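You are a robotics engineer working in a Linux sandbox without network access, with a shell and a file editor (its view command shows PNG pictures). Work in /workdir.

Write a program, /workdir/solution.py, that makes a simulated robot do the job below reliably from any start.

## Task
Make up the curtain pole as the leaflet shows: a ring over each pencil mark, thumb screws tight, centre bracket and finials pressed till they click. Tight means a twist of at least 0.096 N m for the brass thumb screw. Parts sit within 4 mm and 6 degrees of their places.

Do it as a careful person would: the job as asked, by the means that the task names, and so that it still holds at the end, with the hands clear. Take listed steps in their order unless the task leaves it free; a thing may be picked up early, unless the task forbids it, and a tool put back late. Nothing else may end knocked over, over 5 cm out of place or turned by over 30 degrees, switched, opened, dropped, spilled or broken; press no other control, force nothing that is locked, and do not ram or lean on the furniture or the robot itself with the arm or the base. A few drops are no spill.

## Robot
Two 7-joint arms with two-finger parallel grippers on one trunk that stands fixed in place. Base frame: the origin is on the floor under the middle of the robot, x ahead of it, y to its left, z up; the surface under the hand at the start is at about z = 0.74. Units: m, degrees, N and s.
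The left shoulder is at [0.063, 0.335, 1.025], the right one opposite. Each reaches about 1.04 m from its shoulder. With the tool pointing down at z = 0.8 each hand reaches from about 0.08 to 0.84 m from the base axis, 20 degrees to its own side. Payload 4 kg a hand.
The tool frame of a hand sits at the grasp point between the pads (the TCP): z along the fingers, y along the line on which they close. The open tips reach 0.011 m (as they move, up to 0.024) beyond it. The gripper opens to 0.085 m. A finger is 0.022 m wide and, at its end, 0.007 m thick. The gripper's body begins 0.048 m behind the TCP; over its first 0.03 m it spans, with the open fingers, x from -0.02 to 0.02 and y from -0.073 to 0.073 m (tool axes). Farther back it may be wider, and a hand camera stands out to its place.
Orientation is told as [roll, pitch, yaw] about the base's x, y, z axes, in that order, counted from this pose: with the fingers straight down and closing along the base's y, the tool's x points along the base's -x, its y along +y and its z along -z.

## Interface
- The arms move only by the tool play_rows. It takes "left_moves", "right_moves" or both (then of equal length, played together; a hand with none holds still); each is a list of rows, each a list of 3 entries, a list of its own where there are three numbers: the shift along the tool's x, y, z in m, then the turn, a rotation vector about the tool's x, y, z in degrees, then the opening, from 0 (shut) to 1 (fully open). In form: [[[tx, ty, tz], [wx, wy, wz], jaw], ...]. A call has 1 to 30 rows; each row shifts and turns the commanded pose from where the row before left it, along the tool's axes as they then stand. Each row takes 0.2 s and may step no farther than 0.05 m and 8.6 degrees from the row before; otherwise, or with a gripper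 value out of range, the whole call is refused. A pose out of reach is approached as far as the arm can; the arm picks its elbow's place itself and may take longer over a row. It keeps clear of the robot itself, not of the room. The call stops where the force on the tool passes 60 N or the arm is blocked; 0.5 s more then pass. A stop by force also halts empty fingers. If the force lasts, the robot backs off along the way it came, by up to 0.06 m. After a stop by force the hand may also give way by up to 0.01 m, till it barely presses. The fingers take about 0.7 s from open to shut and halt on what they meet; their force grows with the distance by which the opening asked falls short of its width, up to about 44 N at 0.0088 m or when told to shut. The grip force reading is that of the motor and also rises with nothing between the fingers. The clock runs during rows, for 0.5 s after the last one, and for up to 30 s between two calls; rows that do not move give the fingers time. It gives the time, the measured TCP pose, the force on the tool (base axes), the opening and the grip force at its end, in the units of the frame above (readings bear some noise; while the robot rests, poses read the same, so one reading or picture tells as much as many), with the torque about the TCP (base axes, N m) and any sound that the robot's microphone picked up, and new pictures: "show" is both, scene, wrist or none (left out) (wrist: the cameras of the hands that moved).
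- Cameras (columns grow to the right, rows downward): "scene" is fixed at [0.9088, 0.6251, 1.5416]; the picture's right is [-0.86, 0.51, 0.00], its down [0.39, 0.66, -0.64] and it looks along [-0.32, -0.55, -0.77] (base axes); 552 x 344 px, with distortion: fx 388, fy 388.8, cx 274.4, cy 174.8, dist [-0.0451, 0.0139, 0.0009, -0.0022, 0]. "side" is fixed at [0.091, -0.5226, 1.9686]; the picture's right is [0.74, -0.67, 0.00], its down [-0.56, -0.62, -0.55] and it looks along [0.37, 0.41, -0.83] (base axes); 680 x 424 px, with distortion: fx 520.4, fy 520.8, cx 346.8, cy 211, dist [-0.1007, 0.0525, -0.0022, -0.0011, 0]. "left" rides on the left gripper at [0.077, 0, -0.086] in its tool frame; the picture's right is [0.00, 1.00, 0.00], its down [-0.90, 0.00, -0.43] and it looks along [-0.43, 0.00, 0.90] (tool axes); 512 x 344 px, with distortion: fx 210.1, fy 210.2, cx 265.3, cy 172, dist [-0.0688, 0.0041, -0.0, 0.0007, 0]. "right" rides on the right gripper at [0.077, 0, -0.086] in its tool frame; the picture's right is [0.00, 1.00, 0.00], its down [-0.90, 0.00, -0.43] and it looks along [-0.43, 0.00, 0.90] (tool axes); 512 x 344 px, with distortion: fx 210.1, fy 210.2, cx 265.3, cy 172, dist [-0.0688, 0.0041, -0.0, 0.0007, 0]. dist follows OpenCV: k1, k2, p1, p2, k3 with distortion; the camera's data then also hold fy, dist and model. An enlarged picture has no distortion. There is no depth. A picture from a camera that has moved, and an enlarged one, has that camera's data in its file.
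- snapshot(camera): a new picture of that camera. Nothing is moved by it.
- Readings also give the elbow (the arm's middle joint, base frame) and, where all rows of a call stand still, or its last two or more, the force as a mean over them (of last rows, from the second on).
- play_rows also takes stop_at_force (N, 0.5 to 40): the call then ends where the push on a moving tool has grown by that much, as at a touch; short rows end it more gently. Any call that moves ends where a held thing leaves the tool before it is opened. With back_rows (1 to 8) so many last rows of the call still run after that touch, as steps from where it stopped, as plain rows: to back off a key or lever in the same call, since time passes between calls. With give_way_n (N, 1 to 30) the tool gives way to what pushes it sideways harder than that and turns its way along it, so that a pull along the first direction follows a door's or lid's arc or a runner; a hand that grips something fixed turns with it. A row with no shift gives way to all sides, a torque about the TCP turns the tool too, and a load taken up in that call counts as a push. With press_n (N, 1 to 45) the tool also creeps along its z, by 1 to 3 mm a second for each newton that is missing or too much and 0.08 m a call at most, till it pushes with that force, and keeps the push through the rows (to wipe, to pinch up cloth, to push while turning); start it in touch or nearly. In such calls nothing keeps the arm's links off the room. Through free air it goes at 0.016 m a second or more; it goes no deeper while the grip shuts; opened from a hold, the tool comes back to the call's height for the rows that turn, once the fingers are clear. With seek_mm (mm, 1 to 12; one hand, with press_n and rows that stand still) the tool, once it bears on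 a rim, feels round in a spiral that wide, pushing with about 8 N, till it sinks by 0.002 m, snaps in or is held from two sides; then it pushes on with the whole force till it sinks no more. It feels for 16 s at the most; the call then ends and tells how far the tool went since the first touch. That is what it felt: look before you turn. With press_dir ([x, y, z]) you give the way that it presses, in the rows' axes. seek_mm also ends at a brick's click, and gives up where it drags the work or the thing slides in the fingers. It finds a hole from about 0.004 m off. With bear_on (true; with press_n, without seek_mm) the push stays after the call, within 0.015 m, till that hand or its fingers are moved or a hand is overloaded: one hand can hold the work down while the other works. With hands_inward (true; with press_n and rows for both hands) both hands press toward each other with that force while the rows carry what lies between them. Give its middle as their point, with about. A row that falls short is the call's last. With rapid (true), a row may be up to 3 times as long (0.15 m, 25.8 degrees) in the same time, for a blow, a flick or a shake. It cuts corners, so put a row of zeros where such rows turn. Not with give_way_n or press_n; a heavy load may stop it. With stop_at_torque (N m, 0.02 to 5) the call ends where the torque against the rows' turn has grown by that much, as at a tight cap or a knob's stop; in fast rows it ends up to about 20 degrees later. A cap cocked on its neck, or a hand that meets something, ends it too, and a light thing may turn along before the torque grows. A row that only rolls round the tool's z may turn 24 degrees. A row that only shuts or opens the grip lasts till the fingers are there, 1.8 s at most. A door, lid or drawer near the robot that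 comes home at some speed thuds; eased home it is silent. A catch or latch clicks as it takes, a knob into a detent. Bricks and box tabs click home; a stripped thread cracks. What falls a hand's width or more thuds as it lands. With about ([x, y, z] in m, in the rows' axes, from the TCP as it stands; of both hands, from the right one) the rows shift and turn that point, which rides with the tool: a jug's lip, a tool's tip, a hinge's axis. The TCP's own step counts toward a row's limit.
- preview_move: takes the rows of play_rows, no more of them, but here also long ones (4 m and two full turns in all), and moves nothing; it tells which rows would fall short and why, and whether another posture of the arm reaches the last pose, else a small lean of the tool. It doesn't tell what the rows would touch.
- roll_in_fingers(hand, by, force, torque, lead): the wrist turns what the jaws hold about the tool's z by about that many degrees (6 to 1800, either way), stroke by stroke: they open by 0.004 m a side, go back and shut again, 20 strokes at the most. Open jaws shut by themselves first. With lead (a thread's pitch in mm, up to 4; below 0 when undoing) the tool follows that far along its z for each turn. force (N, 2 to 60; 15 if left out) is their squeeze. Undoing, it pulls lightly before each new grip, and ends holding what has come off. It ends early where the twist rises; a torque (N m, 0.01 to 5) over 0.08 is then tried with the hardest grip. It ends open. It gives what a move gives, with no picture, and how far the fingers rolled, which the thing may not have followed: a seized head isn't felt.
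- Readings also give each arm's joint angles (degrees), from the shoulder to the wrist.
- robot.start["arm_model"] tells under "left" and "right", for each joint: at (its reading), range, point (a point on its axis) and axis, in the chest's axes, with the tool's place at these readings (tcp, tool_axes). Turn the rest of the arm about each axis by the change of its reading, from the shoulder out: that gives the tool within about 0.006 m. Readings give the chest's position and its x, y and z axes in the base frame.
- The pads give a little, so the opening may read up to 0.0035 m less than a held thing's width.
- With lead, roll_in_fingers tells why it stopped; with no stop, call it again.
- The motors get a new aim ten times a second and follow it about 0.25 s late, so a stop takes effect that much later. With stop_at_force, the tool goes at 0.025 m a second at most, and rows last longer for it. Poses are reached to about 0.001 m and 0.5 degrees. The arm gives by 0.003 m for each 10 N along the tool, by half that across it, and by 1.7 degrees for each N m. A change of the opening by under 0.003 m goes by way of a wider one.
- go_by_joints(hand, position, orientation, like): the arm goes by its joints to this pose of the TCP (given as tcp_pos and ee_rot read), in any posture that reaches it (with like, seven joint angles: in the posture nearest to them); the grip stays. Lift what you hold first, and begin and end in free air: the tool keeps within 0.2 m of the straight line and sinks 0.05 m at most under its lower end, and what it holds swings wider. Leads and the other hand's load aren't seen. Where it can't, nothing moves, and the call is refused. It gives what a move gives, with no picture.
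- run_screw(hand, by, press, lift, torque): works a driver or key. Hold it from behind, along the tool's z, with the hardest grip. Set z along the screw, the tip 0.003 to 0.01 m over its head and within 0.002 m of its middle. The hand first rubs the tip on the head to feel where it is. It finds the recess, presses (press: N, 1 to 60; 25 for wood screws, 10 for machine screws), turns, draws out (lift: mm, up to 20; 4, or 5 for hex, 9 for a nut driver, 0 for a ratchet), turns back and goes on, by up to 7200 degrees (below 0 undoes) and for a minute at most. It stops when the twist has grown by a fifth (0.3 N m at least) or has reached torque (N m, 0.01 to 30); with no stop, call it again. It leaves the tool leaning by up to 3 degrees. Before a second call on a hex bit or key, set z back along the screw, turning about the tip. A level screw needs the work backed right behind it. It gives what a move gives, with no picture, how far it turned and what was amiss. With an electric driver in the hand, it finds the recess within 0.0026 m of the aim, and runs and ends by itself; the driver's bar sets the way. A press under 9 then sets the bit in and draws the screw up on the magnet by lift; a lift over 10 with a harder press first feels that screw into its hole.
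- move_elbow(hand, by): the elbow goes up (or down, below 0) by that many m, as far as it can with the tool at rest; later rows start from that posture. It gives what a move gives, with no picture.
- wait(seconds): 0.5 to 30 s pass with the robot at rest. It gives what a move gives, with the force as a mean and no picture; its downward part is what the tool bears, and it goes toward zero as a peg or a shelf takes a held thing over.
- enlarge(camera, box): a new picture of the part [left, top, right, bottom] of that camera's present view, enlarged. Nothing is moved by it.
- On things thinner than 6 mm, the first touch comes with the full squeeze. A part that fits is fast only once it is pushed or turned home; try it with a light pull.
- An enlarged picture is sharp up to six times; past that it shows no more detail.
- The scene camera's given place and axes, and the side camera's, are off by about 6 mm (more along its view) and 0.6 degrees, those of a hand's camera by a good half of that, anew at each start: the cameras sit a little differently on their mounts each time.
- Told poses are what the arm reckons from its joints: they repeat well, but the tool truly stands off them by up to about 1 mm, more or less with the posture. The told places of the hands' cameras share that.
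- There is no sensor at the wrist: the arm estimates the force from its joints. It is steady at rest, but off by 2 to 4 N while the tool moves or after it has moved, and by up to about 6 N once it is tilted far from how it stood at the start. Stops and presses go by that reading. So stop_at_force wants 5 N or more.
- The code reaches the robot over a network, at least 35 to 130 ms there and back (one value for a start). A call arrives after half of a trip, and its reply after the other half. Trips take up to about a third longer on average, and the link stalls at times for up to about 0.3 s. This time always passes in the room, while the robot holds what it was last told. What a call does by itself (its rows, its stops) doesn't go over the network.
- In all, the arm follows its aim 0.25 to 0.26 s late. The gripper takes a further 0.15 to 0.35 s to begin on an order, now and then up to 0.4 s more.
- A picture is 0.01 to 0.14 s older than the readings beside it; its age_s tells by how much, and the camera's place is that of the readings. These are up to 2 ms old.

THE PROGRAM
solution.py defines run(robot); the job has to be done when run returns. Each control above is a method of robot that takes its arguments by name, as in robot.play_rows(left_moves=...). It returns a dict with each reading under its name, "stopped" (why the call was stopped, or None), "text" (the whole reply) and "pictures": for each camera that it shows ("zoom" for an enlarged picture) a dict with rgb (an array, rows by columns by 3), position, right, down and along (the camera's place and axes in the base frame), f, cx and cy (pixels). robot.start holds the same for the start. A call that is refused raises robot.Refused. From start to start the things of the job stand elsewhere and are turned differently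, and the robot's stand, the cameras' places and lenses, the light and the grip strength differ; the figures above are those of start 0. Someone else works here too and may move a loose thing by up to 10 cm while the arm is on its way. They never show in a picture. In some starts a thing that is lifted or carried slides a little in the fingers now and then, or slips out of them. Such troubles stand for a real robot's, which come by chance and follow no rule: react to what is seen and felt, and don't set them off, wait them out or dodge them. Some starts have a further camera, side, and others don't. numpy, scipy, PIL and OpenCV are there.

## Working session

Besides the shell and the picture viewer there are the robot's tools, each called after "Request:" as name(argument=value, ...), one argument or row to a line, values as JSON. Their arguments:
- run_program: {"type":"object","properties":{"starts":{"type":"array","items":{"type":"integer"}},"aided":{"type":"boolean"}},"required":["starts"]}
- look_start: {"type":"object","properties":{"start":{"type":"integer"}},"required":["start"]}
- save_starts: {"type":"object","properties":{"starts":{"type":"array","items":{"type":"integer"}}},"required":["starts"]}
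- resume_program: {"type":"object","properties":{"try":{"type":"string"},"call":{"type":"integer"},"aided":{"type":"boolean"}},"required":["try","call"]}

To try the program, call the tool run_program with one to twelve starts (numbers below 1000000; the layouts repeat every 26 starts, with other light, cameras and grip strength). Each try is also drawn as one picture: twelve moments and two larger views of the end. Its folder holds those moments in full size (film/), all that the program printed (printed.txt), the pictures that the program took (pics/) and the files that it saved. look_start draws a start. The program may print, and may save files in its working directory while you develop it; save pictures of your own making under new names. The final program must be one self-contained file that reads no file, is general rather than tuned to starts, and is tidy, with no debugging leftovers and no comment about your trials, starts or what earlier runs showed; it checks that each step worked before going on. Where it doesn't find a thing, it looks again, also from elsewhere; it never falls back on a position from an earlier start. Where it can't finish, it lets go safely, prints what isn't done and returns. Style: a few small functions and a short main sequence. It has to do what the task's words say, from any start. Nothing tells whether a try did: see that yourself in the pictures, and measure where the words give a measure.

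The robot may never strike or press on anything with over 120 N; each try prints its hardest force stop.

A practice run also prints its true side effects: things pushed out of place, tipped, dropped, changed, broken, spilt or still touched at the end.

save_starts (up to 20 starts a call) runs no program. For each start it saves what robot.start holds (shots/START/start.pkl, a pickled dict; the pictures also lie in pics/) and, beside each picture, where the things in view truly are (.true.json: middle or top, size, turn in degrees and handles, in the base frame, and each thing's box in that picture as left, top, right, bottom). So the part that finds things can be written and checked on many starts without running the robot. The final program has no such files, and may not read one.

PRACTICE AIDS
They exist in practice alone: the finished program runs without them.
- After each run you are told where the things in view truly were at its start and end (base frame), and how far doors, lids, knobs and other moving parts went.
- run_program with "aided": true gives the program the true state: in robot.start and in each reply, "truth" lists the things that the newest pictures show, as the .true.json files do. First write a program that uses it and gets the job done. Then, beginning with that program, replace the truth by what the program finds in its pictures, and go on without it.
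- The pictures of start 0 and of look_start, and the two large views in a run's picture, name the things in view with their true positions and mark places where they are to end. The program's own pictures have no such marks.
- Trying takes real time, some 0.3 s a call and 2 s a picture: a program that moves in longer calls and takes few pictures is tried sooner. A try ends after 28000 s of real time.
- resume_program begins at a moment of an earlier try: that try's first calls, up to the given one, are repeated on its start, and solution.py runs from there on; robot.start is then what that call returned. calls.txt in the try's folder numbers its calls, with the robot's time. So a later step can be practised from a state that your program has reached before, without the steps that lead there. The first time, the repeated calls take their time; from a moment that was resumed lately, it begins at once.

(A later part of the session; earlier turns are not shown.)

```bash
cd /workdir/dev; cat h_hold.py
```

```text
# ---------------------------------------------------------------- planning how to take and bring parts

class Grip:
    """A tool pose in a part's frame: the tips reach `beyond` the point, which lies `aside` of the pads' middle."""

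    def __init__(self, point, heading, lean, width, beyond, aside=0.0):
        self.pose = pose(point) @ leaning(heading, lean) @ shift(-aside, 0, beyond - tip_reach(width))
        self.width, self.wide, self.eased, self.lift = width, min(width + 0.014, FULL_GAP), width + 0.008, 0.06

    def leaving(self, tool):
        """Tool poses that lift the part; one that cannot be lifted far is then drawn back."""
        lifted = shift(z=self.lift) @ tool
        return [lifted] + [lifted @ shift(z=-0.06)] * (self.lift < 0.05)

    def coming(self, T):
        """Tool poses and openings for taking the part from T."""
        tool = T @ self.pose
        leaving = self.leaving(tool)
        return [tool @ shift(z=-0.07), tool] + leaving, [self.wide] + [self.width] * len(leaving)

    def bringing(self, path, S):
        """Tool poses and openings for taking the part, turned by S, along a path from above, and leaving it there."""
        tools = [T @ S @ self.pose for T in path]
        openings = [self.width] * len(path) + [self.eased]
        return [shift(z=0.04) @ tools[0]] + tools + [tools[-1] @ shift(z=-0.06)], openings

    def from_above(self, T, turned):
        """Those turns of a part at T with which the hand points downward and stays over the table."""
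        heights, balls = (T @ turned @ self.pose)[:, 2], hand_balls(self.width)
        lowest = heights[:, 3] + (heights[:, :3] @ balls[:, :3].T - balls[:, 3]).min(1)
        return turned[(heights[:, 2] < -0.15) & (lowest > TABLE)]


def pinch(frame, lean, width, depth, lift=0.06):
    """A grip with the corners of the pads, which close along a frame's y and reach this deep under its origin."""
    inset = max(depth, 0.0022) / (abs(np.sin(np.radians(lean))) + np.cos(np.radians(lean)))
    grip = Grip((0, 0, max(0.0022 - depth, 0)), 0, lean, width, inset, np.sign(lean) * (inset - 0.011))
    grip.pose, grip.lift = frame @ grip.pose, lift
    return grip


def turns(axis, step):
    return np.array([turn(axis, a) for a in range(0, 360, step)])


# Grips in order of preference; the later ones also suit a part that lies on its side or stands on its head.
# Spare grips serve only to move a part to where it can be taken better.
# Waists (a frame with y across the part, and the width there) are where it can be pinched however it lies.
ACROSS, RING_WIDTH = turn(Z, 90), 2 * (RING_RADIUS + RING_WIRE)
CENTRE.grips = ([Grip((0, 0, 0.068), 0, lean, 0.072, 0.016) for lean in (32, 42, 20, 52, 62, 5)]
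                + [Grip((0, 0, 0.068), 0, lean, 0.072, 0.005) for lean in (60, 122)])
CENTRE.spare = [Grip((0, 0, 0.068), 0, lean, 0.072, 0.004) for lean in (90, -90, -60, -125)]
CENTRE.waists = [(shift(z=0.068), 0.072), (shift(z=0.068) @ ACROSS, 0.025),
                 (shift(z=0.036), 0.014), (shift(z=0.036) @ ACROSS, 0.014)]
POLE.grips = [Grip((0, 0.09, 0), -90, lean, 0.016, beyond)
              for lean, beyond in ((30, 0.008), (15, 0.008), (0, 0.008), (15, 0.003), (0, 0.0055))]
POLE.waists = [(shift(y=y) @ ACROSS, 0.016) for y in (0.1, 0.06, 0.14, 0.02, 0.18)]
SCREW.grips = ([Grip((0, 0, 0.0115), 0, lean, 0.02, 0.0, -0.011) for lean in (45, 55, 35)]
               + [Grip((0, 0, 0.0115), 0, 0, 0.02, 0.0), Grip((0, 0, 0.0145), 0, 55, 0.02, 0.002),
                  Grip((0, 0, 0.0085), 0, -120, 0.02, 0.003)])
SCREW.waists = [(shift(z=0.016), 0.02), (shift(z=0.011) @ turn(X, 90), 0.022)]
RING.grips = ([Grip((0, 0, 0), 0, lean, 0.005, -0.0145) for lean in (55, 65)]
              + [Grip((0, 0, 0), 0, lean, 0.005, beyond, aside) for lean, beyond, aside in
                 ((42, -0.0125, 0.012), (30, -0.0085, 0.02), (18, -0.006, 0.023))])
RING.spare = [pinch(turn(Y, roll) @ ACROSS @ turn(Y, -90), lean, RING_WIDTH, depth) for depth in (0.005, 0.0022)
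              for lean in (-35, 0, -50) for roll in (0, 30, -30, 60, -60, 120, -120, 150, -150, 180)]
RING.waists = [(turn(Y, roll) @ ACROSS, RING_WIDTH) for roll in (0, 20, -20, 40, -40, 60, -60)]
END.grips = ([Grip((0, 0, 0.031), 0, lean, 0.014, 0.010) for lean in (62, 70, 55)]
             + [Grip((0, 0, 0.06), 0, lean, 0.014, 0.012) for lean in (5, 25, 40)]
             + [Grip((0, 0, 0.031), heading, 62, 0.014, 0.005) for heading in (0, 90)])
END.spare = [Grip((0, 0, 0.066), 90, lean, 0.0274, 0.009) for lean in (20, 40)]
END.waists = [(shift(z=0.031), 0.014), (shift(z=0.031) @ ACROSS, 0.014),
              (shift(z=0.066), 0.014), (shift(z=0.066) @ ACROSS, 0.0274)]
FINIAL.grips = ([Grip((0, 0, 0.0335), 0, lean, 0.0325, 0.013) for lean in (-35, -45, 68, 55, -25, 30, 5)]
                + [Grip((0, 0, 0.0335), 0, lean, 0.0325, 0.007) for lean in (-50, 55)])
FINIAL.waists = [(shift(z=0.0335) @ turn(X, skew), 0.0325) for skew in (0, 25, -25)]
CENTRE.turns = END.turns = RING.turns = turns(Z, 180)
SCREW.turns = FINIAL.turns = turns(Z, 15)
POLE.turns = turns(Y, 10)

Way = collections.namedtuple("Way", "cost arm grip path there here thing", defaults=(None,) * 6)
NO_WAY = Way(np.inf)
CLEARANCE = shift(z=0.003)       # a part may be let go this far over its resting place if the fingers are in the way


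def ranked(ways):
    return sorted((way for way in ways if np.isfinite(way.cost)), key=first)


def dearer(way, cost):
    return way._replace(cost=way.cost + cost)


def cheapest(ways, extend=lambda way: way):
    """The cheapest of these ways once they are extended, which only ever adds to their cost."""
    best = NO_WAY
    for way in ranked(ways):
        if way.cost < best.cost:
            best = min(best, extend(way), key=first)
    return best


def easiest(arm, moves, obstacles):
    """The least cost among these moves (each its tool poses and openings), and which move has it."""
    lowest = [(min(tools, key=lambda T: T[2, 3]), openings[0]) for tools, openings in moves]
    rough = [strain_at(arm.side, T) if T[2, 2] < -0.15 and gaps_to(obstacles, moved_balls(T, hand_balls(gap))).min() > 0
             else np.inf for T, gap in lowest]
    best = (np.inf, 0)
    for k in np.argsort(rough):
        if rough[k] < best[0]:
            best = min(best, (arm.cost(*moves[k], obstacles), k))
    return best


def free_spots(cell, others):
    """A few points on the table, between the two arms, with the most room around them."""
    grid = [(x, y) for x in np.arange(0.54, 0.8, 0.02) for y in np.arange(-0.36, 0.37, 0.02) if cell.on_table(x, y)]
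    room = [gaps_to(others, np.array([[x, y, TABLE + 0.01, 0]])).min() for x, y in grid]
    merit = [min(r, 0.075) - 0.08 * abs(y) - 0.1 * abs(x - 0.64) for r, (x, y) in zip(room, grid)]
    spots = []
    for k in np.argsort(merit)[::-1]:
        if room[k] > 0.03 and all(np.hypot(*np.subtract(grid[k], spot)) > 0.09 for spot in spots):
            spots.append(grid[k])
    return spots[:5]


def slots_for(cell, kind):
    return [T for holder in cell.loose({RING: RACK, POLE: CRADLE}.get(kind)) for T in slots_of(holder)]


def in_slot(thing, slot):
    return np.linalg.norm(apply(slot, thing.kind.middle) - thing.middle) < 0.02


def resting_places(cell, thing):
    """For each way in which the thing can rest, the poses in which it may be set down for a new grip."""
    kind, others = thing.kind, boxes_of([t for t in cell.things if t is not thing])
    slots = [T for T in slots_for(cell, kind) if not any(in_slot(t, T) for t in cell.loose(kind))]
    slots += [T @ END_FOR_END for T in slots if kind is POLE]
    spots = free_spots(cell, others)
    places = [[standing(x, y, TABLE, yaw) @ rest @ pose(-kind.middle) for x, y in spots for yaw in yaws(kind, rest, 30)]
              for rest in kind.rests]
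    return [slots] + [[T for T in poses if gaps_to(others, moved_balls(T, kind.balls)).min() > 0.01
                       and all(cell.on_table(x, y) for x, y, _ in apply(T, kind.corners))] for poses in places]


class Planner:
    """Ways of moving one thing. A way begins as an arm and a grip; taking the thing and bringing it add to its cost."""

    def __init__(self, cell, thing):
        self.cell, self.thing, self.kind, self.obstacles = cell, thing, thing.kind, cell.obstacles([thing])
        self.usual = self.rated(self.kind.grips, 0, 0.4)
        self.every = self.usual + self.rated(self.kind.spare, 3, 0.1)

    def rated(self, grips, least, rise):
        return [Way(least + rise * k, arm, grip) for k, grip in enumerate(grips) for arm in self.cell.arms.values()]

    def pinches(self):
        """Grips for the thing just as it lies: on each of its waists that is about level, from any side
        from which the fingers stay off the rest of it."""
        T, kind, body = self.thing.pose, self.kind, points_within(self.kind) + self.kind.middle
        overhead = moved_balls([shift(z=z) @ T for z in (0.02, 0.04, 0.06)], kind.balls)
        lift = 0.06 if gaps_to(self.obstacles, overhead).min() > 0 else 0.012
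        frames = [(min(kind.turns @ waist, key=lambda F: abs((T @ F)[2, 1])), width) for waist, width in kind.waists]
        for (frame, width), depth, lean, side in itertools.product(
                frames, (0.0022, -0.0015) if kind is RING else (0.01, 0.005), (0, 20, 40, 55, 68, -20), turns(Z, 180)):
            up = (T @ frame)[2]
            grip = pinch(frame @ turn(Y, np.degrees(np.arctan2(up[0], up[2]))) @ side, lean, width, depth, lift)
            hand = moved_balls(grip.pose, hand_balls(width))
            if abs(up[1]) < 0.5 and (cdist(hand[:, :3], body).min(1) > hand[:, 3] - 0.0005).all():
                yield grip

    def any_way(self):
        return self.every + self.rated(self.pinches(), 6, 0.02)

    def taken(self, way, T):
        turned = way.grip.from_above(T, self.kind.turns)
        cost, k = easiest(way.arm, [way.grip.coming(T @ S) for S in turned], self.obstacles)
        cost += self.cell.variety * self.cell.chance.random()
        return dearer(way, cost)._replace(here=turned[k], thing=self.thing) if np.isfinite(cost) else NO_WAY

    def brought(self, way, path):
        turned = way.grip.from_above(path[-1], self.kind.turns) if way.grip else []
        cost, k = easiest(way.arm, [way.grip.bringing(path, S) for S in turned], self.obstacles)
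        return dearer(way, cost)._replace(there=turned[k], path=path) if np.isfinite(cost) else NO_WAY

    def way_from(self, T, ways):
        return cheapest(ways, lambda way: self.taken(way, T))

    def by_relay(self, ends, places, relays):
        """The first leg of a way on which the thing is set down and taken anew, up to so many times,
        until it can go on by one of the ways `ends`."""
        starts = ranked(self.taken(way, self.thing.pose) for way in self.any_way())
        for _ in range(relays if starts else 0):
            stops = [ranked(Way(self.way_from(T, ends).cost, path=[CLEARANCE @ T]) for T in poses) for poses in places]
            best = cheapest(sum(stops, []), lambda stop: dearer(
                cheapest(starts, lambda way: self.brought(way, stop.path)), stop.cost))
            if best is not NO_WAY:
                return best
            onward = ranked(dearer(self.brought(way, stop.path), stop.cost)
                            for some in stops for stop in some[:12] for way in self.every)
            ends = {(way.arm, way.grip): way for way in onward[::-1]}.values()
        return NO_WAY


def plan(cell, kind, path, arms):
    """How to begin bringing a loose part of this kind along the path: straight there, or first to a resting place."""
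    planners = [Planner(cell, thing) for thing in cell.loose(kind)]
    expect(planners, f"no {kind.name} is to be seen")
    ends = ranked(planners[0].brought(way, path) for way in planners[0].usual if way.arm in arms)
    best = cheapest(p.way_from(p.thing.pose, ends) for p in planners)
    if best.cost > 40 and ends:
        relays = (p.by_relay(ends, resting_places(cell, p.thing), 3) for p in planners)
        best = cheapest([best, dearer(next((way for way in relays if way is not NO_WAY), NO_WAY), 20)])
    return best


# ---------------------------------------------------------------- taking, carrying and leaving parts

def holds(arm):
    return max(0.0015, arm.grip.width - 0.0045) < arm.gap < arm.grip.width + 0.003


def check_grip(arm):
    expect(holds(arm), f"the {arm.side} hand does not hold the part")


def close_on(arm, thing, grip, hold):
    """Come to a thing from 7 cm off, steering by the camera, and shut the fingers with the tool at `hold` on it."""
    arm.open_to(max(grip.wide, 0.05))
    expect(see_standing(arm, thing, 0.012), f"the {thing.kind.name} is not where it was")
    arm.open_to(grip.wide)
    arm.go(thing.pose @ hold @ shift(z=-0.05), thing.pose @ hold)
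    expect(see_standing(arm, thing, 0.004), f"the {thing.kind.name} is not between the fingers")
    arm.settle(thing.pose @ hold)
    if thing.kind is RING and abs(thing.pose[2, 1]) > 0.97:      # it lies flat: the tips have to graze what it lies on
        tips = moved_balls(arm.pose, hand_balls(grip.width))
        arm.move(shift(z=min(thing.pose[2, 3] - RING_WIRE - 0.0018 - (tips[:, 2] - tips[:, 3]).min(), 0)) @ arm.aim)
    arm.open_to(0)
    arm.grip = grip
    check_grip(arm)
    see_standing(arm, thing, 0.002)


def grasp(way):
    arm, thing = way.arm, way.thing
    arm.other.park()
    arm.travel(*way.grip.coming(thing.pose @ way.here)[0])
    close_on(arm, thing, way.grip, way.here @ way.grip.pose)
    thing.pose = thing.pose @ way.here @ inv(way.there)
    thing.ride(arm)


def check_load(arm):
    check_grip(arm)
    expect(see_load(arm), f"the {arm.load.kind.name} has shifted in the fingers")


def let_go(arm, carrier, local):
    thing = arm.load
    arm.open_to(arm.grip.eased)
    thing.carrier, thing.local, arm.lane = carrier, local, []
    arm.go(arm.pose @ shift(z=-0.06))


def set_down(arm, T):
    """Lower the load to the resting place under T; a rack or cradle there is looked at first."""
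    check_grip(arm)
    seen, T = see_load(arm), inv(CLEARANCE) @ T
    for holder in arm.cell.loose(RACK) + arm.cell.loose(CRADLE):
        if any(apart(T, slot)[0] < 0.002 for slot in slots_of(holder)):
            in_holder = inv(holder.pose) @ T
            see_standing(arm, holder, 0.004)
            T = holder.pose @ in_holder
    height = 0.024 if seen else 0.045
    arm.settle(shift(z=height) @ T @ inv(arm.load.local))
    arm.move(shift(z=-height - 0.001) @ arm.aim, speed=0.02, stop_at_force=7)
    arm.load.rivals = [T]
    let_go(arm, None, T)


def carry(way):
    arm, lane = way.arm, way.grip.bringing(way.path, way.there)[0]
    grasp(way)
    arm.go(*way.grip.leaving(arm.aim), speed=0.08)
    check_grip(arm)
    arm.travel(*lane)
    check_grip(arm)
    arm.lane = lane[:-1]


def put_away(arm):
    """Set the load, if there is one, down wherever that can be done with the present grip."""
    thing, grip = arm.load, copy.copy(arm.grip)
    if thing is None:
        return None
    grip.pose = inv(thing.local)
    for poses in resting_places(arm.cell, thing):
        poses = [CLEARANCE @ T @ S for T in poses for S in thing.kind.turns]
        moves = [grip.bringing([T], UPRIGHT) for T in poses]
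        cost, k = easiest(arm, moves, arm.cell.obstacles())
        if np.isfinite(cost):
            arm.other.park()
            arm.travel(*moves[k][0])
            return set_down(arm, poses[k])
    raise Trouble(f"nowhere to set the {thing.kind.name} down")


def make_room(cell):
    """Parts that the growing work would hem in are first moved to where the hands can get at them."""
    work = Thing(WORK, np.eye(4))
    work.carrier = cell.batten
    for thing in [t for kind in (POLE, SCREW, RING, END, FINIAL) for t in cell.loose(kind)]:
        if any(in_slot(thing, slot) for slot in slots_for(cell, thing.kind)):
            continue
        now = Planner(cell, thing)
        cell.things.append(work)
        later, places = Planner(cell, thing), resting_places(cell, thing)
        cell.things.remove(work)
        if later.way_from(thing.pose, later.every).cost > now.way_from(thing.pose, now.any_way()).cost + 12:
            way = now.by_relay(now.every, places, 1)
            if way is not NO_WAY:
                carry(way)
                set_down(way.arm, way.path[0])


def note_loss(arm):
    """A part that slipped out while it was being fitted may have stayed on the work; any other has to be found anew."""
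    cell, lost = arm.cell, arm.load
    arm.open_to(arm.gap + 0.01)
    lost.ride(cell.batten)
    lost.missing = True
    if lost.place is not None and abs(lost.local[2, 3] - lost.place[2, 3]) < 0.012 and arm.lane:
        lost.local = shift(y=lost.local[1, 3] - lost.place[1, 3]) @ lost.place
    else:
        cell.things.remove(lost)


def back_off(arm):
    """Take a hand out of the work: with a load, by the way it came; without, straight back."""
    cell, arm.aim = arm.cell, arm.pose
    if arm.load and not holds(arm):
        note_loss(arm)
    if arm.load and arm.load.fast:
        let_go(arm, cell.batten, arm.load.place)
    elif not arm.load:
        if arm.gap > 0.002 and arm.opening == 0:
            arm.open_to(arm.gap + 0.01)
        if gaps_to(cell.obstacles(), moved_balls(arm.pose, arm.balls())).min() < 0.008:
            arm.move(arm.pose @ shift(z=-0.05), speed=0.05, stop_at_force=15)
    elif arm.lane:
        legs = [min(apart(arm.pose, T)[0] for T in along_path(leg, 0.002)) for leg in zip(arm.lane, arm.lane[1:])]
        offset = np.argmin(np.round(legs, 3))
        arm.move(*arm.lane[offset::-1], speed=0.05, stop_at_force=15)
    arm.lane = []


def recover(cell):
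    """After a trouble: free both hands, see anew where everything is, set down what is held, and clear the work."""
    for arm in sorted(cell.arms.values(), key=lambda arm: arm.load is None):
        back_off(arm)
    with contextlib.suppress(Trouble):       # the right arm may have to make way first
        cell.arms["left"].park()
    if cell.batten:
        take_stock(cell, overview_pictures(cell))
    for arm in cell.arms.values():
        put_away(arm)
    settle_doubts(cell, [CENTRE, POLE, SCREW, RING, END, FINIAL])
    make_room(cell)


def tip_poses(T, leans):
    """Tool poses with the shut finger tips on a frame's origin, coming down its z."""
    return [T @ Grip((0, 0, 0), heading, lean, 0, 0, -0.009 * (lean > 0)).pose
            for lean in leans for heading in range(0, 360, 30)]


def ways_out(cell, thing, obstacles):
    """Shifts by which a lying part can slide or roll without meeting anything; what frees it most comes first."""
    balls, found = moved_balls(thing.pose, thing.kind.balls), []
    least = np.minimum(gaps_to(obstacles, balls), 0.002) - 0.001
    for step in turns(Z, 30)[:, :3, 0] * (0.024 if thing.kind in (POLE, SCREW, FINIAL) else 0.05):
        swept = moved_balls([pose(share * step) for share in (0.3, 0.6, 1)], balls)
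        if (gaps_to(obstacles, swept) > least).all() and cell.on_table(*(thing.middle + 2 * step)[:2]):
            gaps = gaps_to(obstacles, moved_balls([pose(step), pose(step + 0.03 * Z)], balls))
            found.append((np.exp(-gaps / 0.025).sum() + 10 * abs(thing.middle[0] + step[0] - 0.64), pose(step)))
    return [step for _, step in sorted(found, key=first)]


def drag_out(cell, thing):
    """Draw a lying part that no grip can take a little way into the open, with the shut finger tips on its top."""
    obstacles, heights = cell.obstacles([thing]), apply(thing.pose, np.vstack(thing.kind.solids))[:, 2]
    tips = tip_poses(shift(*thing.middle[:2], heights.max() + 0.002), (0, 20, 35, 50, 65))
    for step in ways_out(cell, thing, obstacles) if np.ptp(heights) < 0.045 else []:
        moves = [([T @ shift(z=-0.06), T, step @ T, step @ T @ shift(z=-0.06)], [0, 0, 0]) for T in tips]
        (cost, k), arm = min(((easiest(arm, moves, obstacles), arm) for arm in cell.arms.values()), key=first)
        if np.isfinite(cost):
            arm.other.park()
            arm.open_to(0)
            arm.travel(*moves[k][0])
            arm.settle(shift(z=0.003) @ tips[k])
            arm.move(shift(z=-0.016) @ arm.aim, speed=0.01, stop_at_force=5)
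            arm.move(shift(z=-0.0015) @ arm.aim, shift(z=-0.0015) @ step @ arm.aim, speed=0.02, stop_at_force=15)
            return arm.go(step @ tips[k], moves[k][0][-1], speed=0.05)
    return None


def fetch(cell, kind, path, arms=None):
    """Bring a loose part of this kind to above the start of a path to its place; gives the arm that holds it."""
    for _ in range(5):
        places = [cell.batten.pose @ T for T in path]
        way = plan(cell, kind, places, arms or list(cell.arms.values()))
        if way is NO_WAY:
            drag_out(cell, cell.loose(kind)[0])
            break
        carry(way)
        if way.path is places:
            way.thing.place = path[-1]
            check_load(way.arm)
            check_batten(way.arm, path[0][1, 3])
            check_reach(way.arm, path)
            return way.arm
        set_down(way.arm, way.path[0])
    raise Trouble(f"no good grip on the {kind.name}")


def tool_for(arm, local):
    """The tool pose that puts the load at this pose on the batten."""
    return arm.cell.batten.pose @ local @ inv(arm.load.local)


def check_reach(arm, path):
    """The load may sit in the fingers otherwise than was planned: the hand must still be able to bring it."""
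    tools = [tool_for(arm, T) for T in path]
    gaps = gaps_to(arm.cell.obstacles(), moved_balls(along_path(tools), hand_balls(arm.grip.width)))
    log('    REACH', round(arm.strains(tools)[1].min(), 1), round(gaps.min() * 1000, 1))
    expect(np.isfinite(arm.strains(tools)[1].min()) and gaps.min() > -0.002, f"the {arm.load.kind.name} is held awry")


def on_batten(cell, thing):
    return inv(cell.batten.pose) @ thing.pose


def line_up(arm, local):
    """Bring the load to this pose on the batten, look at both from there, and trim."""
    arm.go(tool_for(arm, local))
    check_load(arm)
    check_batten(arm, local[1, 3])
    arm.settle(tool_for(arm, local))
```

```bash
cd /workdir/dev; cat g_find.py g_survey.py k_main.py
```

```text
# ---------------------------------------------------------------- finding things

ON_TABLE = (8, 8, 0.3, 0.1, 0.1, 8)
ANY_WAY = (6, 6, 6, 12, 12, 12)
IN_HAND = (1.5, 0.5, 1.5, 0.7, 1.5, 0.7)
SLID = (6, 0.5, 6, 1.5, 12, 1.5)
FEW = 20         # so many points of an outline are too few to judge by
NEARBY = [shift(x=0.005 * e) for e in ENDS] + [shift(y=0.008 * k * e) for k in (1, 2, 3) for e in ENDS]


def accept(thing, T, agreement, count, least=0.5):
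    """Where the pictures agree with a thing's model, its pose is brought up to date."""
    agrees = agreement > least and count > FEW
    if agrees:
        thing.pose = T
    return agrees


def see_standing(arm, thing, reach):
    """Look at a loose thing; gives False if it is seen not to be where it was believed."""
    spread = (5, 5, 1, 2, 2, 5) if thing.kind is RING else ON_TABLE
    picture = arm.look(apply(thing.pose, thing.kind.corners), 0.003 + reach)
    T, agreement, count = fit([picture], thing, spread, reach, pose(thing.middle))
    return accept(thing, T, agreement, count) or count <= FEW


def see_seam(picture, ring):
    """Turn a ring's model about its axis by the dark seam that crosses its wire opposite the eyelet.
    Gives whether the seam was seen; far from where it is expected, it has to show plainly."""
    eye = apply(inv(picture.view @ ring.pose), (0, 0, 0))
    a = np.arctan2(eye[0], eye[2]) + np.radians(np.arange(-62, 62.1, 0.5))
    out = np.c_[np.sin(a), 0 * a, np.cos(a)]
    side = unit(out * (out @ eye - RING_RADIUS)[:, None] + Y * eye[1])
    across = np.cross(side, np.cross(Y, out))
    skin = np.stack([RING_RADIUS * out + RING_WIRE * unit(side + k * across) for k in np.linspace(-0.5, 0.5, 5)])
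    uv = picture.pixels(apply(picture.view @ ring.pose, skin))
    level = np.log(picture.colours(uv)[..., :2].sum(2) + 10)
    dips = (ndimage.grey_closing(np.pad(level, ((0, 0), (9, 9)), "edge"), (1, 11))[:, 9:-9] - level)
    dip = np.median(dips * ~picture.under(picture.blind, uv), axis=0) * np.where(out[:, 2] > 0.9, 1, 0.4)
    log('    seam', round(np.degrees(a[dip.argmax()]), 1), round(float(dip.max()), 2))
    if dip.max() > 0.12:
        ring.pose = ring.pose @ turn(Y, np.degrees(a[dip.argmax()]))
    return dip.max() > 0.12


def see_load(arm):
    """Look at the thing in the fingers, allowing that it may have slid or swung about the line on which they close."""
    thing, frame = arm.load, arm.pose @ shift(z=0.012)
    near = box((0, 30, 0), (16, 60, 16)) if thing.kind is POLE else thing.kind.corners
    picture = arm.look(apply(thing.pose, near), 0.009)
    firm, slid = fit([picture], thing, IN_HAND, 0.004, frame), fit([picture], thing, SLID, 0.012, frame)
    seen = accept(thing, *(slid if slid[1] > firm[1] + 0.08 else firm))
    if seen and thing.kind is RING:
        see_seam(picture, thing)
    return seen


def fits_from(pictures, thing, spread, frame, offsets, lead=0.04):
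    """Fits that begin at the believed pose, which is given a lead, and at these offsets from it (in the frame);
    the best comes first."""
    believed, fits = thing.pose, []
    for offset in [UPRIGHT] + offsets:
        if not fits or fits[0][1] < 0.96:
            thing.pose = frame @ offset @ inv(frame) @ believed
            fits.append(fit(pictures, thing, spread, 0.004, frame @ offset))
    thing.pose = believed
    return sorted(fits, key=lambda f: -f[1] * min(f[2] / (0.7 * fits[0][2] + 1), 1) - lead * (f is fits[0]))


def check_batten(arm, y):
    """Look at the batten around this place along it. Its long edges agree anywhere, so the best fit must stand out."""
    batten = arm.cell.batten
    picture = arm.look(apply(batten.pose, box((0, 1000 * np.clip(y, -0.17, 0.17), 22), (75, 160, 0))), 0.007)
    fits = fits_from([picture], batten, (3, 3, 0.3, 0.03, 0.03, 0.6), batten.pose @ shift(y=y), NEARBY, 0.15)
    least = np.clip(fits[len(fits) // 2][1] + 0.2, 0.45, 0.7 if fits[0][2] > 6 * FEW else 0.6)
    expect(accept(batten, *fits[0], least), "the batten is not where it was")


def batten_pictures(arm):
    """Close pictures of the batten from several sides."""
    cell, pictures = arm.cell, []
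    middle = cell.batten.pose @ shift(0, 0.06 * arm.out, PLATE_TOP)
    for heading, lean, distance in ((0, 30, 0.22), (-50, 50, 0.24), (0, 65, 0.26), (45, 50, 0.24)):
        try:
            arm.travel(viewpoint(middle[:3, 3], yaw_of(middle) + heading * arm.out, lean, distance))
        except Trouble:
            continue
        pictures.append(arm.look(apply(middle, box((0, 0, 0), (60, 230, 0)))))
    return pictures


# ---------------------------------------------------------------- taking stock of the table

OVERHEAD, IN_FRONT = (0.6, 25), (0.485, 33)      # x and lean of a hand that looks down on the table
VIEWS = [(y, *stand) for ys, stand in (((-0.02, 0.12, 0.26, 0.4), OVERHEAD), ((0.24, 0.04), IN_FRONT),
                                       ((-0.1, -0.24, -0.38, -0.52), OVERHEAD), ((-0.5, -0.2), IN_FRONT)) for y in ys]
CELL, CORNER, CELLS = 0.003, np.array([0.2, -1.1, 0.0015]), (28, 680, 370)      # a grid over the table; z, y, x
ANYTHING, BLACK, BRASS, WIRE, BARE = range(5)
LEAST_LIKENESS = 0.27
STOCK = {BATTEN: (1, ANYTHING), RACK: (1, ANYTHING), CRADLE: (1, ANYTHING), BLOCK: (1, ANYTHING), POLE: (2, BLACK),
         CENTRE: (1, BLACK), END: (2, BLACK), FINIAL: (2, BRASS), RING: (6, WIRE), SCREW: (2, BRASS)}


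def ramp(values, low, high):
    return np.clip((values - low) / (high - low), 0, 1)


def places_of(cells):
    """The x and y of cells of the grid's lowest layer, given by their numbers."""
    return CORNER[:2] + CELL * np.stack(np.divmod(cells, CELLS[2])[::-1], axis=-1)


def short_lines(level):
    """Thin dark lines in an image, without those that run straight across it for longer than a ring is wide."""
    lines = ramp(cv2.morphologyEx(level, cv2.MORPH_BLACKHAT, np.ones((7, 7), np.uint8)), 0.15, 0.5)
    bars = [cv2.line(np.zeros((49, 49), np.uint8), (0, 24 - k), (48, 24 + k), 1) for k in range(-16, 17)]
    long = np.max([cv2.morphologyEx(cv2.dilate(lines, None), cv2.MORPH_OPEN, bar) for bar in bars], axis=0)
    return np.maximum(lines - long, 0)


def materials(picture):
    """How far each pixel shows anything, black metal, brass, thin wire or bare table, judged by the table's colour."""
    level = np.log(cv2.GaussianBlur(picture.rgb, (0, 0), 0.7) + 4)
    table = np.median(level[level[..., 2] >= np.quantile(level[..., 2], 0.75)], axis=0)
    red, green, blue = np.moveaxis(level - table, -1, 0).astype(np.float32)
    black = ramp(-green, 0.55, 0.95) * ramp(red - blue, 0.45, 0.25)
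    return np.array([np.maximum(black, ramp(red - blue, 0.1, 0.25)), black, ramp(green - (red + blue) / 2, 0.06, 0.16),
                     short_lines(2 * blue - red), ramp(green, -0.5, -0.3) * ramp(np.abs(red - blue), 0.16, 0.08)])


@functools.lru_cache(None)
def points_within(kind):
    """Points spread at random through a kind's body, about its middle."""
    points = np.random.default_rng(0).uniform(kind.corners.min(0), kind.corners.max(0), (3000, 3))
    faces = [ConvexHull(solid, qhull_options="QJ").equations for solid in kind.solids]
    return points[np.any([(points @ f[:, :3].T + f[:, 3]).max(1) < -0.0007 for f in faces], axis=0)] - kind.middle


class Overview:
    """Pictures of the table from above. What has been found in them is struck out, so that it is found only once."""

    def __init__(self, pictures):
        self.pictures, self.top = pictures, None
        self.shows = [materials(p) for p in pictures]
        self.open = [np.float32([1 - p.blind] * 4) for p in pictures]

    def find_table(self):
        """The outline of the table top."""
        bare = np.max([self.level(p, shows[BARE], 0) for p, shows in zip(self.pictures, self.shows)], axis=0)
        bare = cv2.morphologyEx(np.uint8(bare > 0.5), cv2.MORPH_OPEN, np.ones((3, 3), np.uint8))
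        rim = max(cv2.findContours(bare, cv2.RETR_EXTERNAL, cv2.CHAIN_APPROX_SIMPLE)[0], key=cv2.contourArea)
        self.top = cv2.fillConvexPoly(np.zeros_like(bare), cv2.convexHull(rim), 1) > 0
        return np.float32(CORNER[:2] + CELL * cv2.convexHull(rim)[:, 0])

    @staticmethod
    def level(picture, image, layer):
        """An image as it would lie on one layer of the grid."""
        M = picture.view @ pose(CORNER + (0, 0, TABLE + CELL * layer))
        lens = [[picture.f, 0, picture.centre[0]], [0, picture.f, picture.centre[1]], [0, 0, 1]]
        return cv2.warpPerspective(image, lens @ (M[:3, [0, 1, 3]] * (CELL, CELL, 1)), CELLS[:0:-1],
                                   flags=cv2.INTER_LINEAR | cv2.WARP_INVERSE_MAP)

    def strike(self, thing):
        """Wood is left open to the search for metal, which may lie on it."""
        wooden = STOCK[thing.kind][1] == ANYTHING
        for picture, weights in zip(self.pictures, self.open):
            weights[ANYTHING if wooden else slice(None), picture.paint(thing.kind.body, thing.pose, 0.0015) > 0] = 0
            weights[:, picture.paint(thing.kind.dark, thing.pose, 0.0015) > 0] = 0

    def carve(self, material):
        """For each cell of the grid, the share of the pictures that show this material there."""
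        images = [np.dstack([shows[material] * w[material], w[material]]) for shows, w in zip(self.shows, self.open)]
        sums = np.array([sum(self.level(p, image, layer) for p, image in zip(self.pictures, images))
                         for layer in range(CELLS[0])])
        return (sums[..., 0] + 0.1) / (sums[..., 1] + 0.3) * self.top

    def likeness(self, kind, T, material):
        """How much more of the material lies within a thing's outline than just around it."""
        sums = np.full((2, 2), 1e-3) * (0, 1)
        for picture, shows, weights in zip(self.pictures, self.shows, self.open):
            mask = picture.paint(kind.solids, T)
            for k, region in enumerate((mask > 0, cv2.dilate(mask, np.ones((7, 7), np.uint8)) > mask)):
                sums[k] += shows[material][region] @ weights[material][region], weights[material][region].sum()
        return sums[0, 0] / (sums[0, 1] + 20) - sums[1, 0] / sums[1, 1]

    def guesses(self, kind, rest, filled, starts):
        """The poses in which a thing, resting so over one of these cells, lies best within the filled cells."""
        within, found = points_within(kind)[:120], []
        for yaw in yaws(kind, rest, np.clip(0.5 / np.ptp(within, axis=0).max(), 2, 15)):
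            x, y, z = np.round((apply(turn(Z, yaw) @ rest, within) - CORNER * Z) / CELL).astype(int).T
            steps = (np.clip(z, 0, CELLS[0] - 1) * CELLS[1] + y) * CELLS[2] + x
            likely = starts[np.argsort(filled.take(starts[:, None] + steps[:12], mode="clip").sum(1))[-400:]]
            shares = filled.take(likely[:, None] + steps, mode="clip").mean(1)
            found += [(shares[k], likely[k], yaw) for k in np.argsort(shares)[-16:]]
        return [standing(*places_of(cell), TABLE, yaw) @ rest @ pose(-kind.middle)
                for _, cell, yaw in sorted(found)[-16:]]

    @staticmethod
    def guesses_askew(kind, filled):
        """The same for a thing that lies any way at all: many poses at random, bettered by ever smaller steps."""
        within, chance = points_within(kind)[:120] / CELL, np.random.default_rng(0)
        filled = filled - ndimage.uniform_filter(filled, (1, 31, 31))
        cells = np.argwhere(filled > 0.7 * filled.max())[:, ::-1]
        turned = Rotation.from_quat(chance.normal(size=(4000, 4))).as_matrix()
        places = chance.choice(cells, 4000) - np.einsum("nij,nj->ni", turned, chance.choice(within, 4000))
        shares = np.zeros(4000)
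        for step in np.geomspace(1.5, 0.2, 60):
            tilts = Rotation.from_rotvec(chance.normal(size=places.shape) * step / np.abs(within).max()).as_matrix()
            new_turned, new_places = tilts @ turned, places + chance.normal(size=places.shape) * step / 2
            points = new_turned @ within.T + new_places[..., None]
            new_shares = ndimage.map_coordinates(filled, points.transpose(1, 0, 2)[::-1], order=1).mean(1)
            better = new_shares > shares
            turned[better], places[better], shares[better] = new_turned[better], new_places[better], new_shares[better]
            kept = np.argsort(-shares)[:max(int(0.9 * len(shares)), 24)]
            turned, places, shares = turned[kept], places[kept], shares[kept]
        return [pose(CORNER + TABLE * Z + CELL * p, R) @ pose(-kind.middle) for p, R in zip(places, turned)]

    def refined(self, kind, guesses, material, spread=ON_TABLE):
        """The likeness and the pose of the best guess, fitted to the nearest pictures."""
        best = max(((self.likeness(kind, T, material), T) for T in guesses), key=first)
        thing = Thing(kind, best[1])
        near = sorted(self.pictures, key=lambda p: abs(p.tool[1, 3] - thing.middle[1]))[:7 if kind is BATTEN else 4]
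        fitted = fit(near, thing, spread, 0.012 if kind in (BATTEN, POLE) else 0.004, pose(thing.middle))[0]
        return max(best, (self.likeness(kind, fitted, material) + 0.04, fitted), key=first)

    def find(self, kind):
        """The thing of this kind that shows best, if any; its rivals are the resting poses that show about as well."""
        material = STOCK[kind][1]
        filled = self.carve(material)
        starts = np.flatnonzero(ndimage.maximum_filter(filled[:20].max(0), 15 if kind is RING else 3) > 0.5)
        if not len(starts):
            return None
        fits = [self.refined(kind, self.guesses(kind, rest, filled, starts), material) for rest in kind.rests]
        best, T = max(fits, key=first)
        thing = Thing(kind, T)
        if material != ANYTHING:
            inland = filled * ndimage.binary_erosion(self.top, iterations=8)      # the dark beyond the edges misleads
            perched = [T for perch in kind.perches for T in self.guesses(kind, perch, inland, starts)]
            likeness, T = self.refined(kind, self.guesses_askew(kind, inland) + perched, material, ANY_WAY)
            log('      askew', round(float(best), 2), round(float(likeness), 2))
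            if likeness > best + 0.04:
                best, thing.pose, thing.doubtful = likeness, T, True
            nearest = starts[np.argsort(np.linalg.norm(places_of(starts) - thing.middle[:2], axis=1))[:100]]
            rivals = [self.refined(kind, self.guesses(kind, rest, filled, nearest), material) for rest in kind.rests]
            thing.rivals = [T for likeness, T in rivals if likeness > best - 0.12]
            if kind is END:       # standing, it looks much the same after a quarter turn
                thing.rivals += [T @ turn(Z, 90) for T in thing.rivals if T[2, 2] > 0.99]
            thing.doubtful |= len(thing.rivals) > 1
        log('   ', kind.name, round(float(best), 2), np.round(thing.middle, 3), thing.doubtful, len(thing.rivals))
        return thing if best > LEAST_LIKENESS else None

    def held_by(self, holder):
        """The rings that stand in the rack, or the half poles that lie in the cradle."""
        kind, material = (RING, BRASS) if holder.kind is RACK else (POLE, BLACK)
        found = [self.refined(kind, [T], material) for T in slots_of(holder)]
        log('    slots', [round(float(s), 2) for s, _ in found])
        return [Thing(kind, T, rivals=[T]) for likeness, T in found if likeness > LEAST_LIKENESS]


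def above(cell, y, x, lean):
    """Bring the nearer hand's camera over the table; gives the arm."""
    arm = cell.arms["left" if y > -0.06 else "right"]
    arm.other.park()
    arm.travel(shift(x, np.clip(y, min(VIEWS)[0], max(VIEWS)[0]), 1.03) @ leaning(0, lean))
    return arm


def overview_pictures(cell):
    pictures = []
    for view in VIEWS:
        arm = above(cell, *view)
        pictures.append(arm.picture((92, 4, 440, 238)))
        if arm.load:
            pictures[-1].paint(arm.load.kind.body, arm.load.pose, 0.01, pictures[-1].blind)
    return pictures


def spigot_shows(picture, T):
    """How plainly a picture shows both edges of the spigot that a half pole at T would have."""
    across = unit(np.cross(Y, apply(inv(picture.view @ T), (0, 0, 0))))
    points = np.arange(-0.009, 0.0091, 0.0005)[:, None] * across + np.linspace(0.205, 0.213, 9)[:, None, None] * Y
    level = np.log(picture.colours(picture.pixels(apply(picture.view @ T, points))) + 10).mean(0)
    edges, width = np.abs(level[4:] - level[:-4]).sum(1), 19
    return np.minimum(edges[width:], edges[:-width]).max()


def roll_of(cell, pictures, ring):
    """A lying ring's pose with its eyelet where brass shows beside the hoop; a standing ring has it down."""
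    rolled = [ring.pose @ turn(Y, degrees) for degrees in range(0, 360, 5)]
    if abs(ring.pose[2, 1]) < 0.35:
        return max(rolled, key=lambda T: T[2, 2])
    view = Overview(pictures)
    for thing in cell.things:
        view.strike(thing)
    log('    eyelet', np.round([view.likeness(EYELET, T, BRASS) for T in rolled[::2]], 1))
    return max(rolled, key=lambda T: view.likeness(EYELET, T, BRASS))


def look_closer(cell, thing):
    """Settle by three enlarged pictures how a thing lies, and which way round if it is a half pole or a ring."""
    points, step = apply(thing.pose, thing.kind.corners), 0.04 if thing.kind is POLE else 0.16
    views = ((step, 0.64, 25), (0, *IN_FRONT), (-step, 0.58, 25))
    pictures = [above(cell, thing.middle[1] + aside, *stand).look(points, 0.02) for aside, *stand in views]
    believed, frame = thing.pose, pose(thing.middle)
    trials = [(T, ON_TABLE, 0) for T in thing.rivals] + [(T, ANY_WAY, 0.1) for T in [believed] + thing.rivals]
    fits = [(fit(pictures, thing, spread, 0.007, frame, slack=0.0015), handicap)
            for thing.pose, spread, handicap in trials]
    thing.pose = believed
    accept(thing, *max(fits, key=lambda pair: pair[0][1] - pair[1])[0])
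    if thing.kind is RING:
        thing.pose = roll_of(cell, pictures, thing)
    if thing.kind is POLE:
        thing.pose = max(thing.pose, thing.pose @ END_FOR_END, key=lambda T: sum(spigot_shows(p, T) for p in pictures))
    log('    CLOSER', thing.kind.name, np.round(thing.middle, 4), np.round(thing.pose[:3, 1], 2), np.round(thing.pose[:3, 2], 2))


def take_stock(cell, pictures):
    """Find the batten and all loose things anew; what is seated on the batten or held in a hand is kept.
    A part that was missed in its place is given up there only if it turns up on the table."""
    view = Overview(pictures)
    cell.table = view.find_table()
    (cell.front, cell.right), cell.left = cell.table.min(0), cell.table[:, 1].max()
    batten = view.find(BATTEN)
    expect(batten, "the batten is not to be seen")
    cell.batten = cell.batten or batten
    cell.batten.pose = batten.pose @ turn(Z, 180 * (batten.pose[0, 0] < 0))
    for thing in [cell.batten] + cell.seated():
        view.strike(thing)
    missed = [t for t in cell.seated() if t.missing and not t.fast]
    cell.things = [cell.batten] + [t for t in cell.things if t.carrier and t not in missed]
    for kind, (count, _) in STOCK.items():
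        while sum(t.kind is kind for t in cell.things) < count and (thing := view.find(kind)):
            for found in (view.held_by(thing) if kind in (RACK, CRADLE) else []) + [thing]:
                cell.things.append(found)
                view.strike(found)
        cell.things += [t for t in missed if t.kind is kind][:max(count - sum(t.kind is kind for t in cell.things), 0)]


def settle_doubts(cell, kinds):
    """Look closer at the loose things of these kinds, and at all that the overview left in doubt."""
    for thing in cell.things:
        if thing.carrier is None and (thing.doubtful or thing.kind in kinds):
            look_closer(cell, thing)


def get_ready(cell):
    """Find everything, and learn from the batten how the hand cameras sit on their mounts."""
    pictures = overview_pictures(cell)
    take_stock(cell, pictures)
    close = []
    for arm in cell.arms.values():
        arm.other.park()
        close += batten_pictures(arm)
    agreement = calibrate(cell, close)
    log('CAL', agreement, len(close))
    expect(agreement > 0.7, "the batten does not look as it should")
    take_stock(cell, pictures)
    settle_doubts(cell, [POLE])


# ---------------------------------------------------------------- the job

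TRIES = 10


def leaflet():
    """The steps of the job in their order: what each is called, and how it is done."""
    sides = list(zip(("left", "right"), ENDS))
    return ([("centre bracket", fit_centre_bracket)]
            + [(f"{side} half pole", fit_pole, end) for side, end in sides]
            + [(f"{side} thumb screw", fit_screw, end) for side, end in sides]
            + [(f"{side} ring {k + 1}", hang_ring, end, mark) for side, end in sides for k, mark in enumerate(MARKS)]
            + [(f"{side} end bracket", fit_end_bracket, end) for side, end in sides]
            + [(f"{side} finial", fit_finial, end) for side, end in sides])


def done(name, action, *arguments):
    """Carry out an action; gives whether it worked, and says why if it did not."""
    try:
        action(*arguments)
    except Exception as trouble:
        print(f"{name}: {trouble}")
        return False
    return True


def attempt(cell, name, step, *arguments):
    """Do a step; after a trouble, take stock anew and try again."""
    for tries in range(TRIES):
        cell.variety = 2.0 * max(tries - 1, 0)
        if (not tries or done(name, recover, cell)) and done(name, step, cell, *arguments):
            return True
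    return False


def withdraw(cell):
    """Leave the hands empty and clear of the work."""
    for action in (back_off, put_away, Arm.park):
        for arm in cell.arms.values():
            done(f"{arm.side} hand", action, arm)


def run(robot):
    cell = Cell(robot)
    checks = [(f"last check of the {name}", *step) for name, *step in leaflet()]
    steps = [("finding the parts", get_ready), ("making room", make_room)] + leaflet() + checks
    while steps and attempt(cell, *steps[0]):
        steps.pop(0)
    withdraw(cell)
    print("Not done: " + ", ".join(name for name, *_ in steps) if steps else "The curtain pole is made up.")
```

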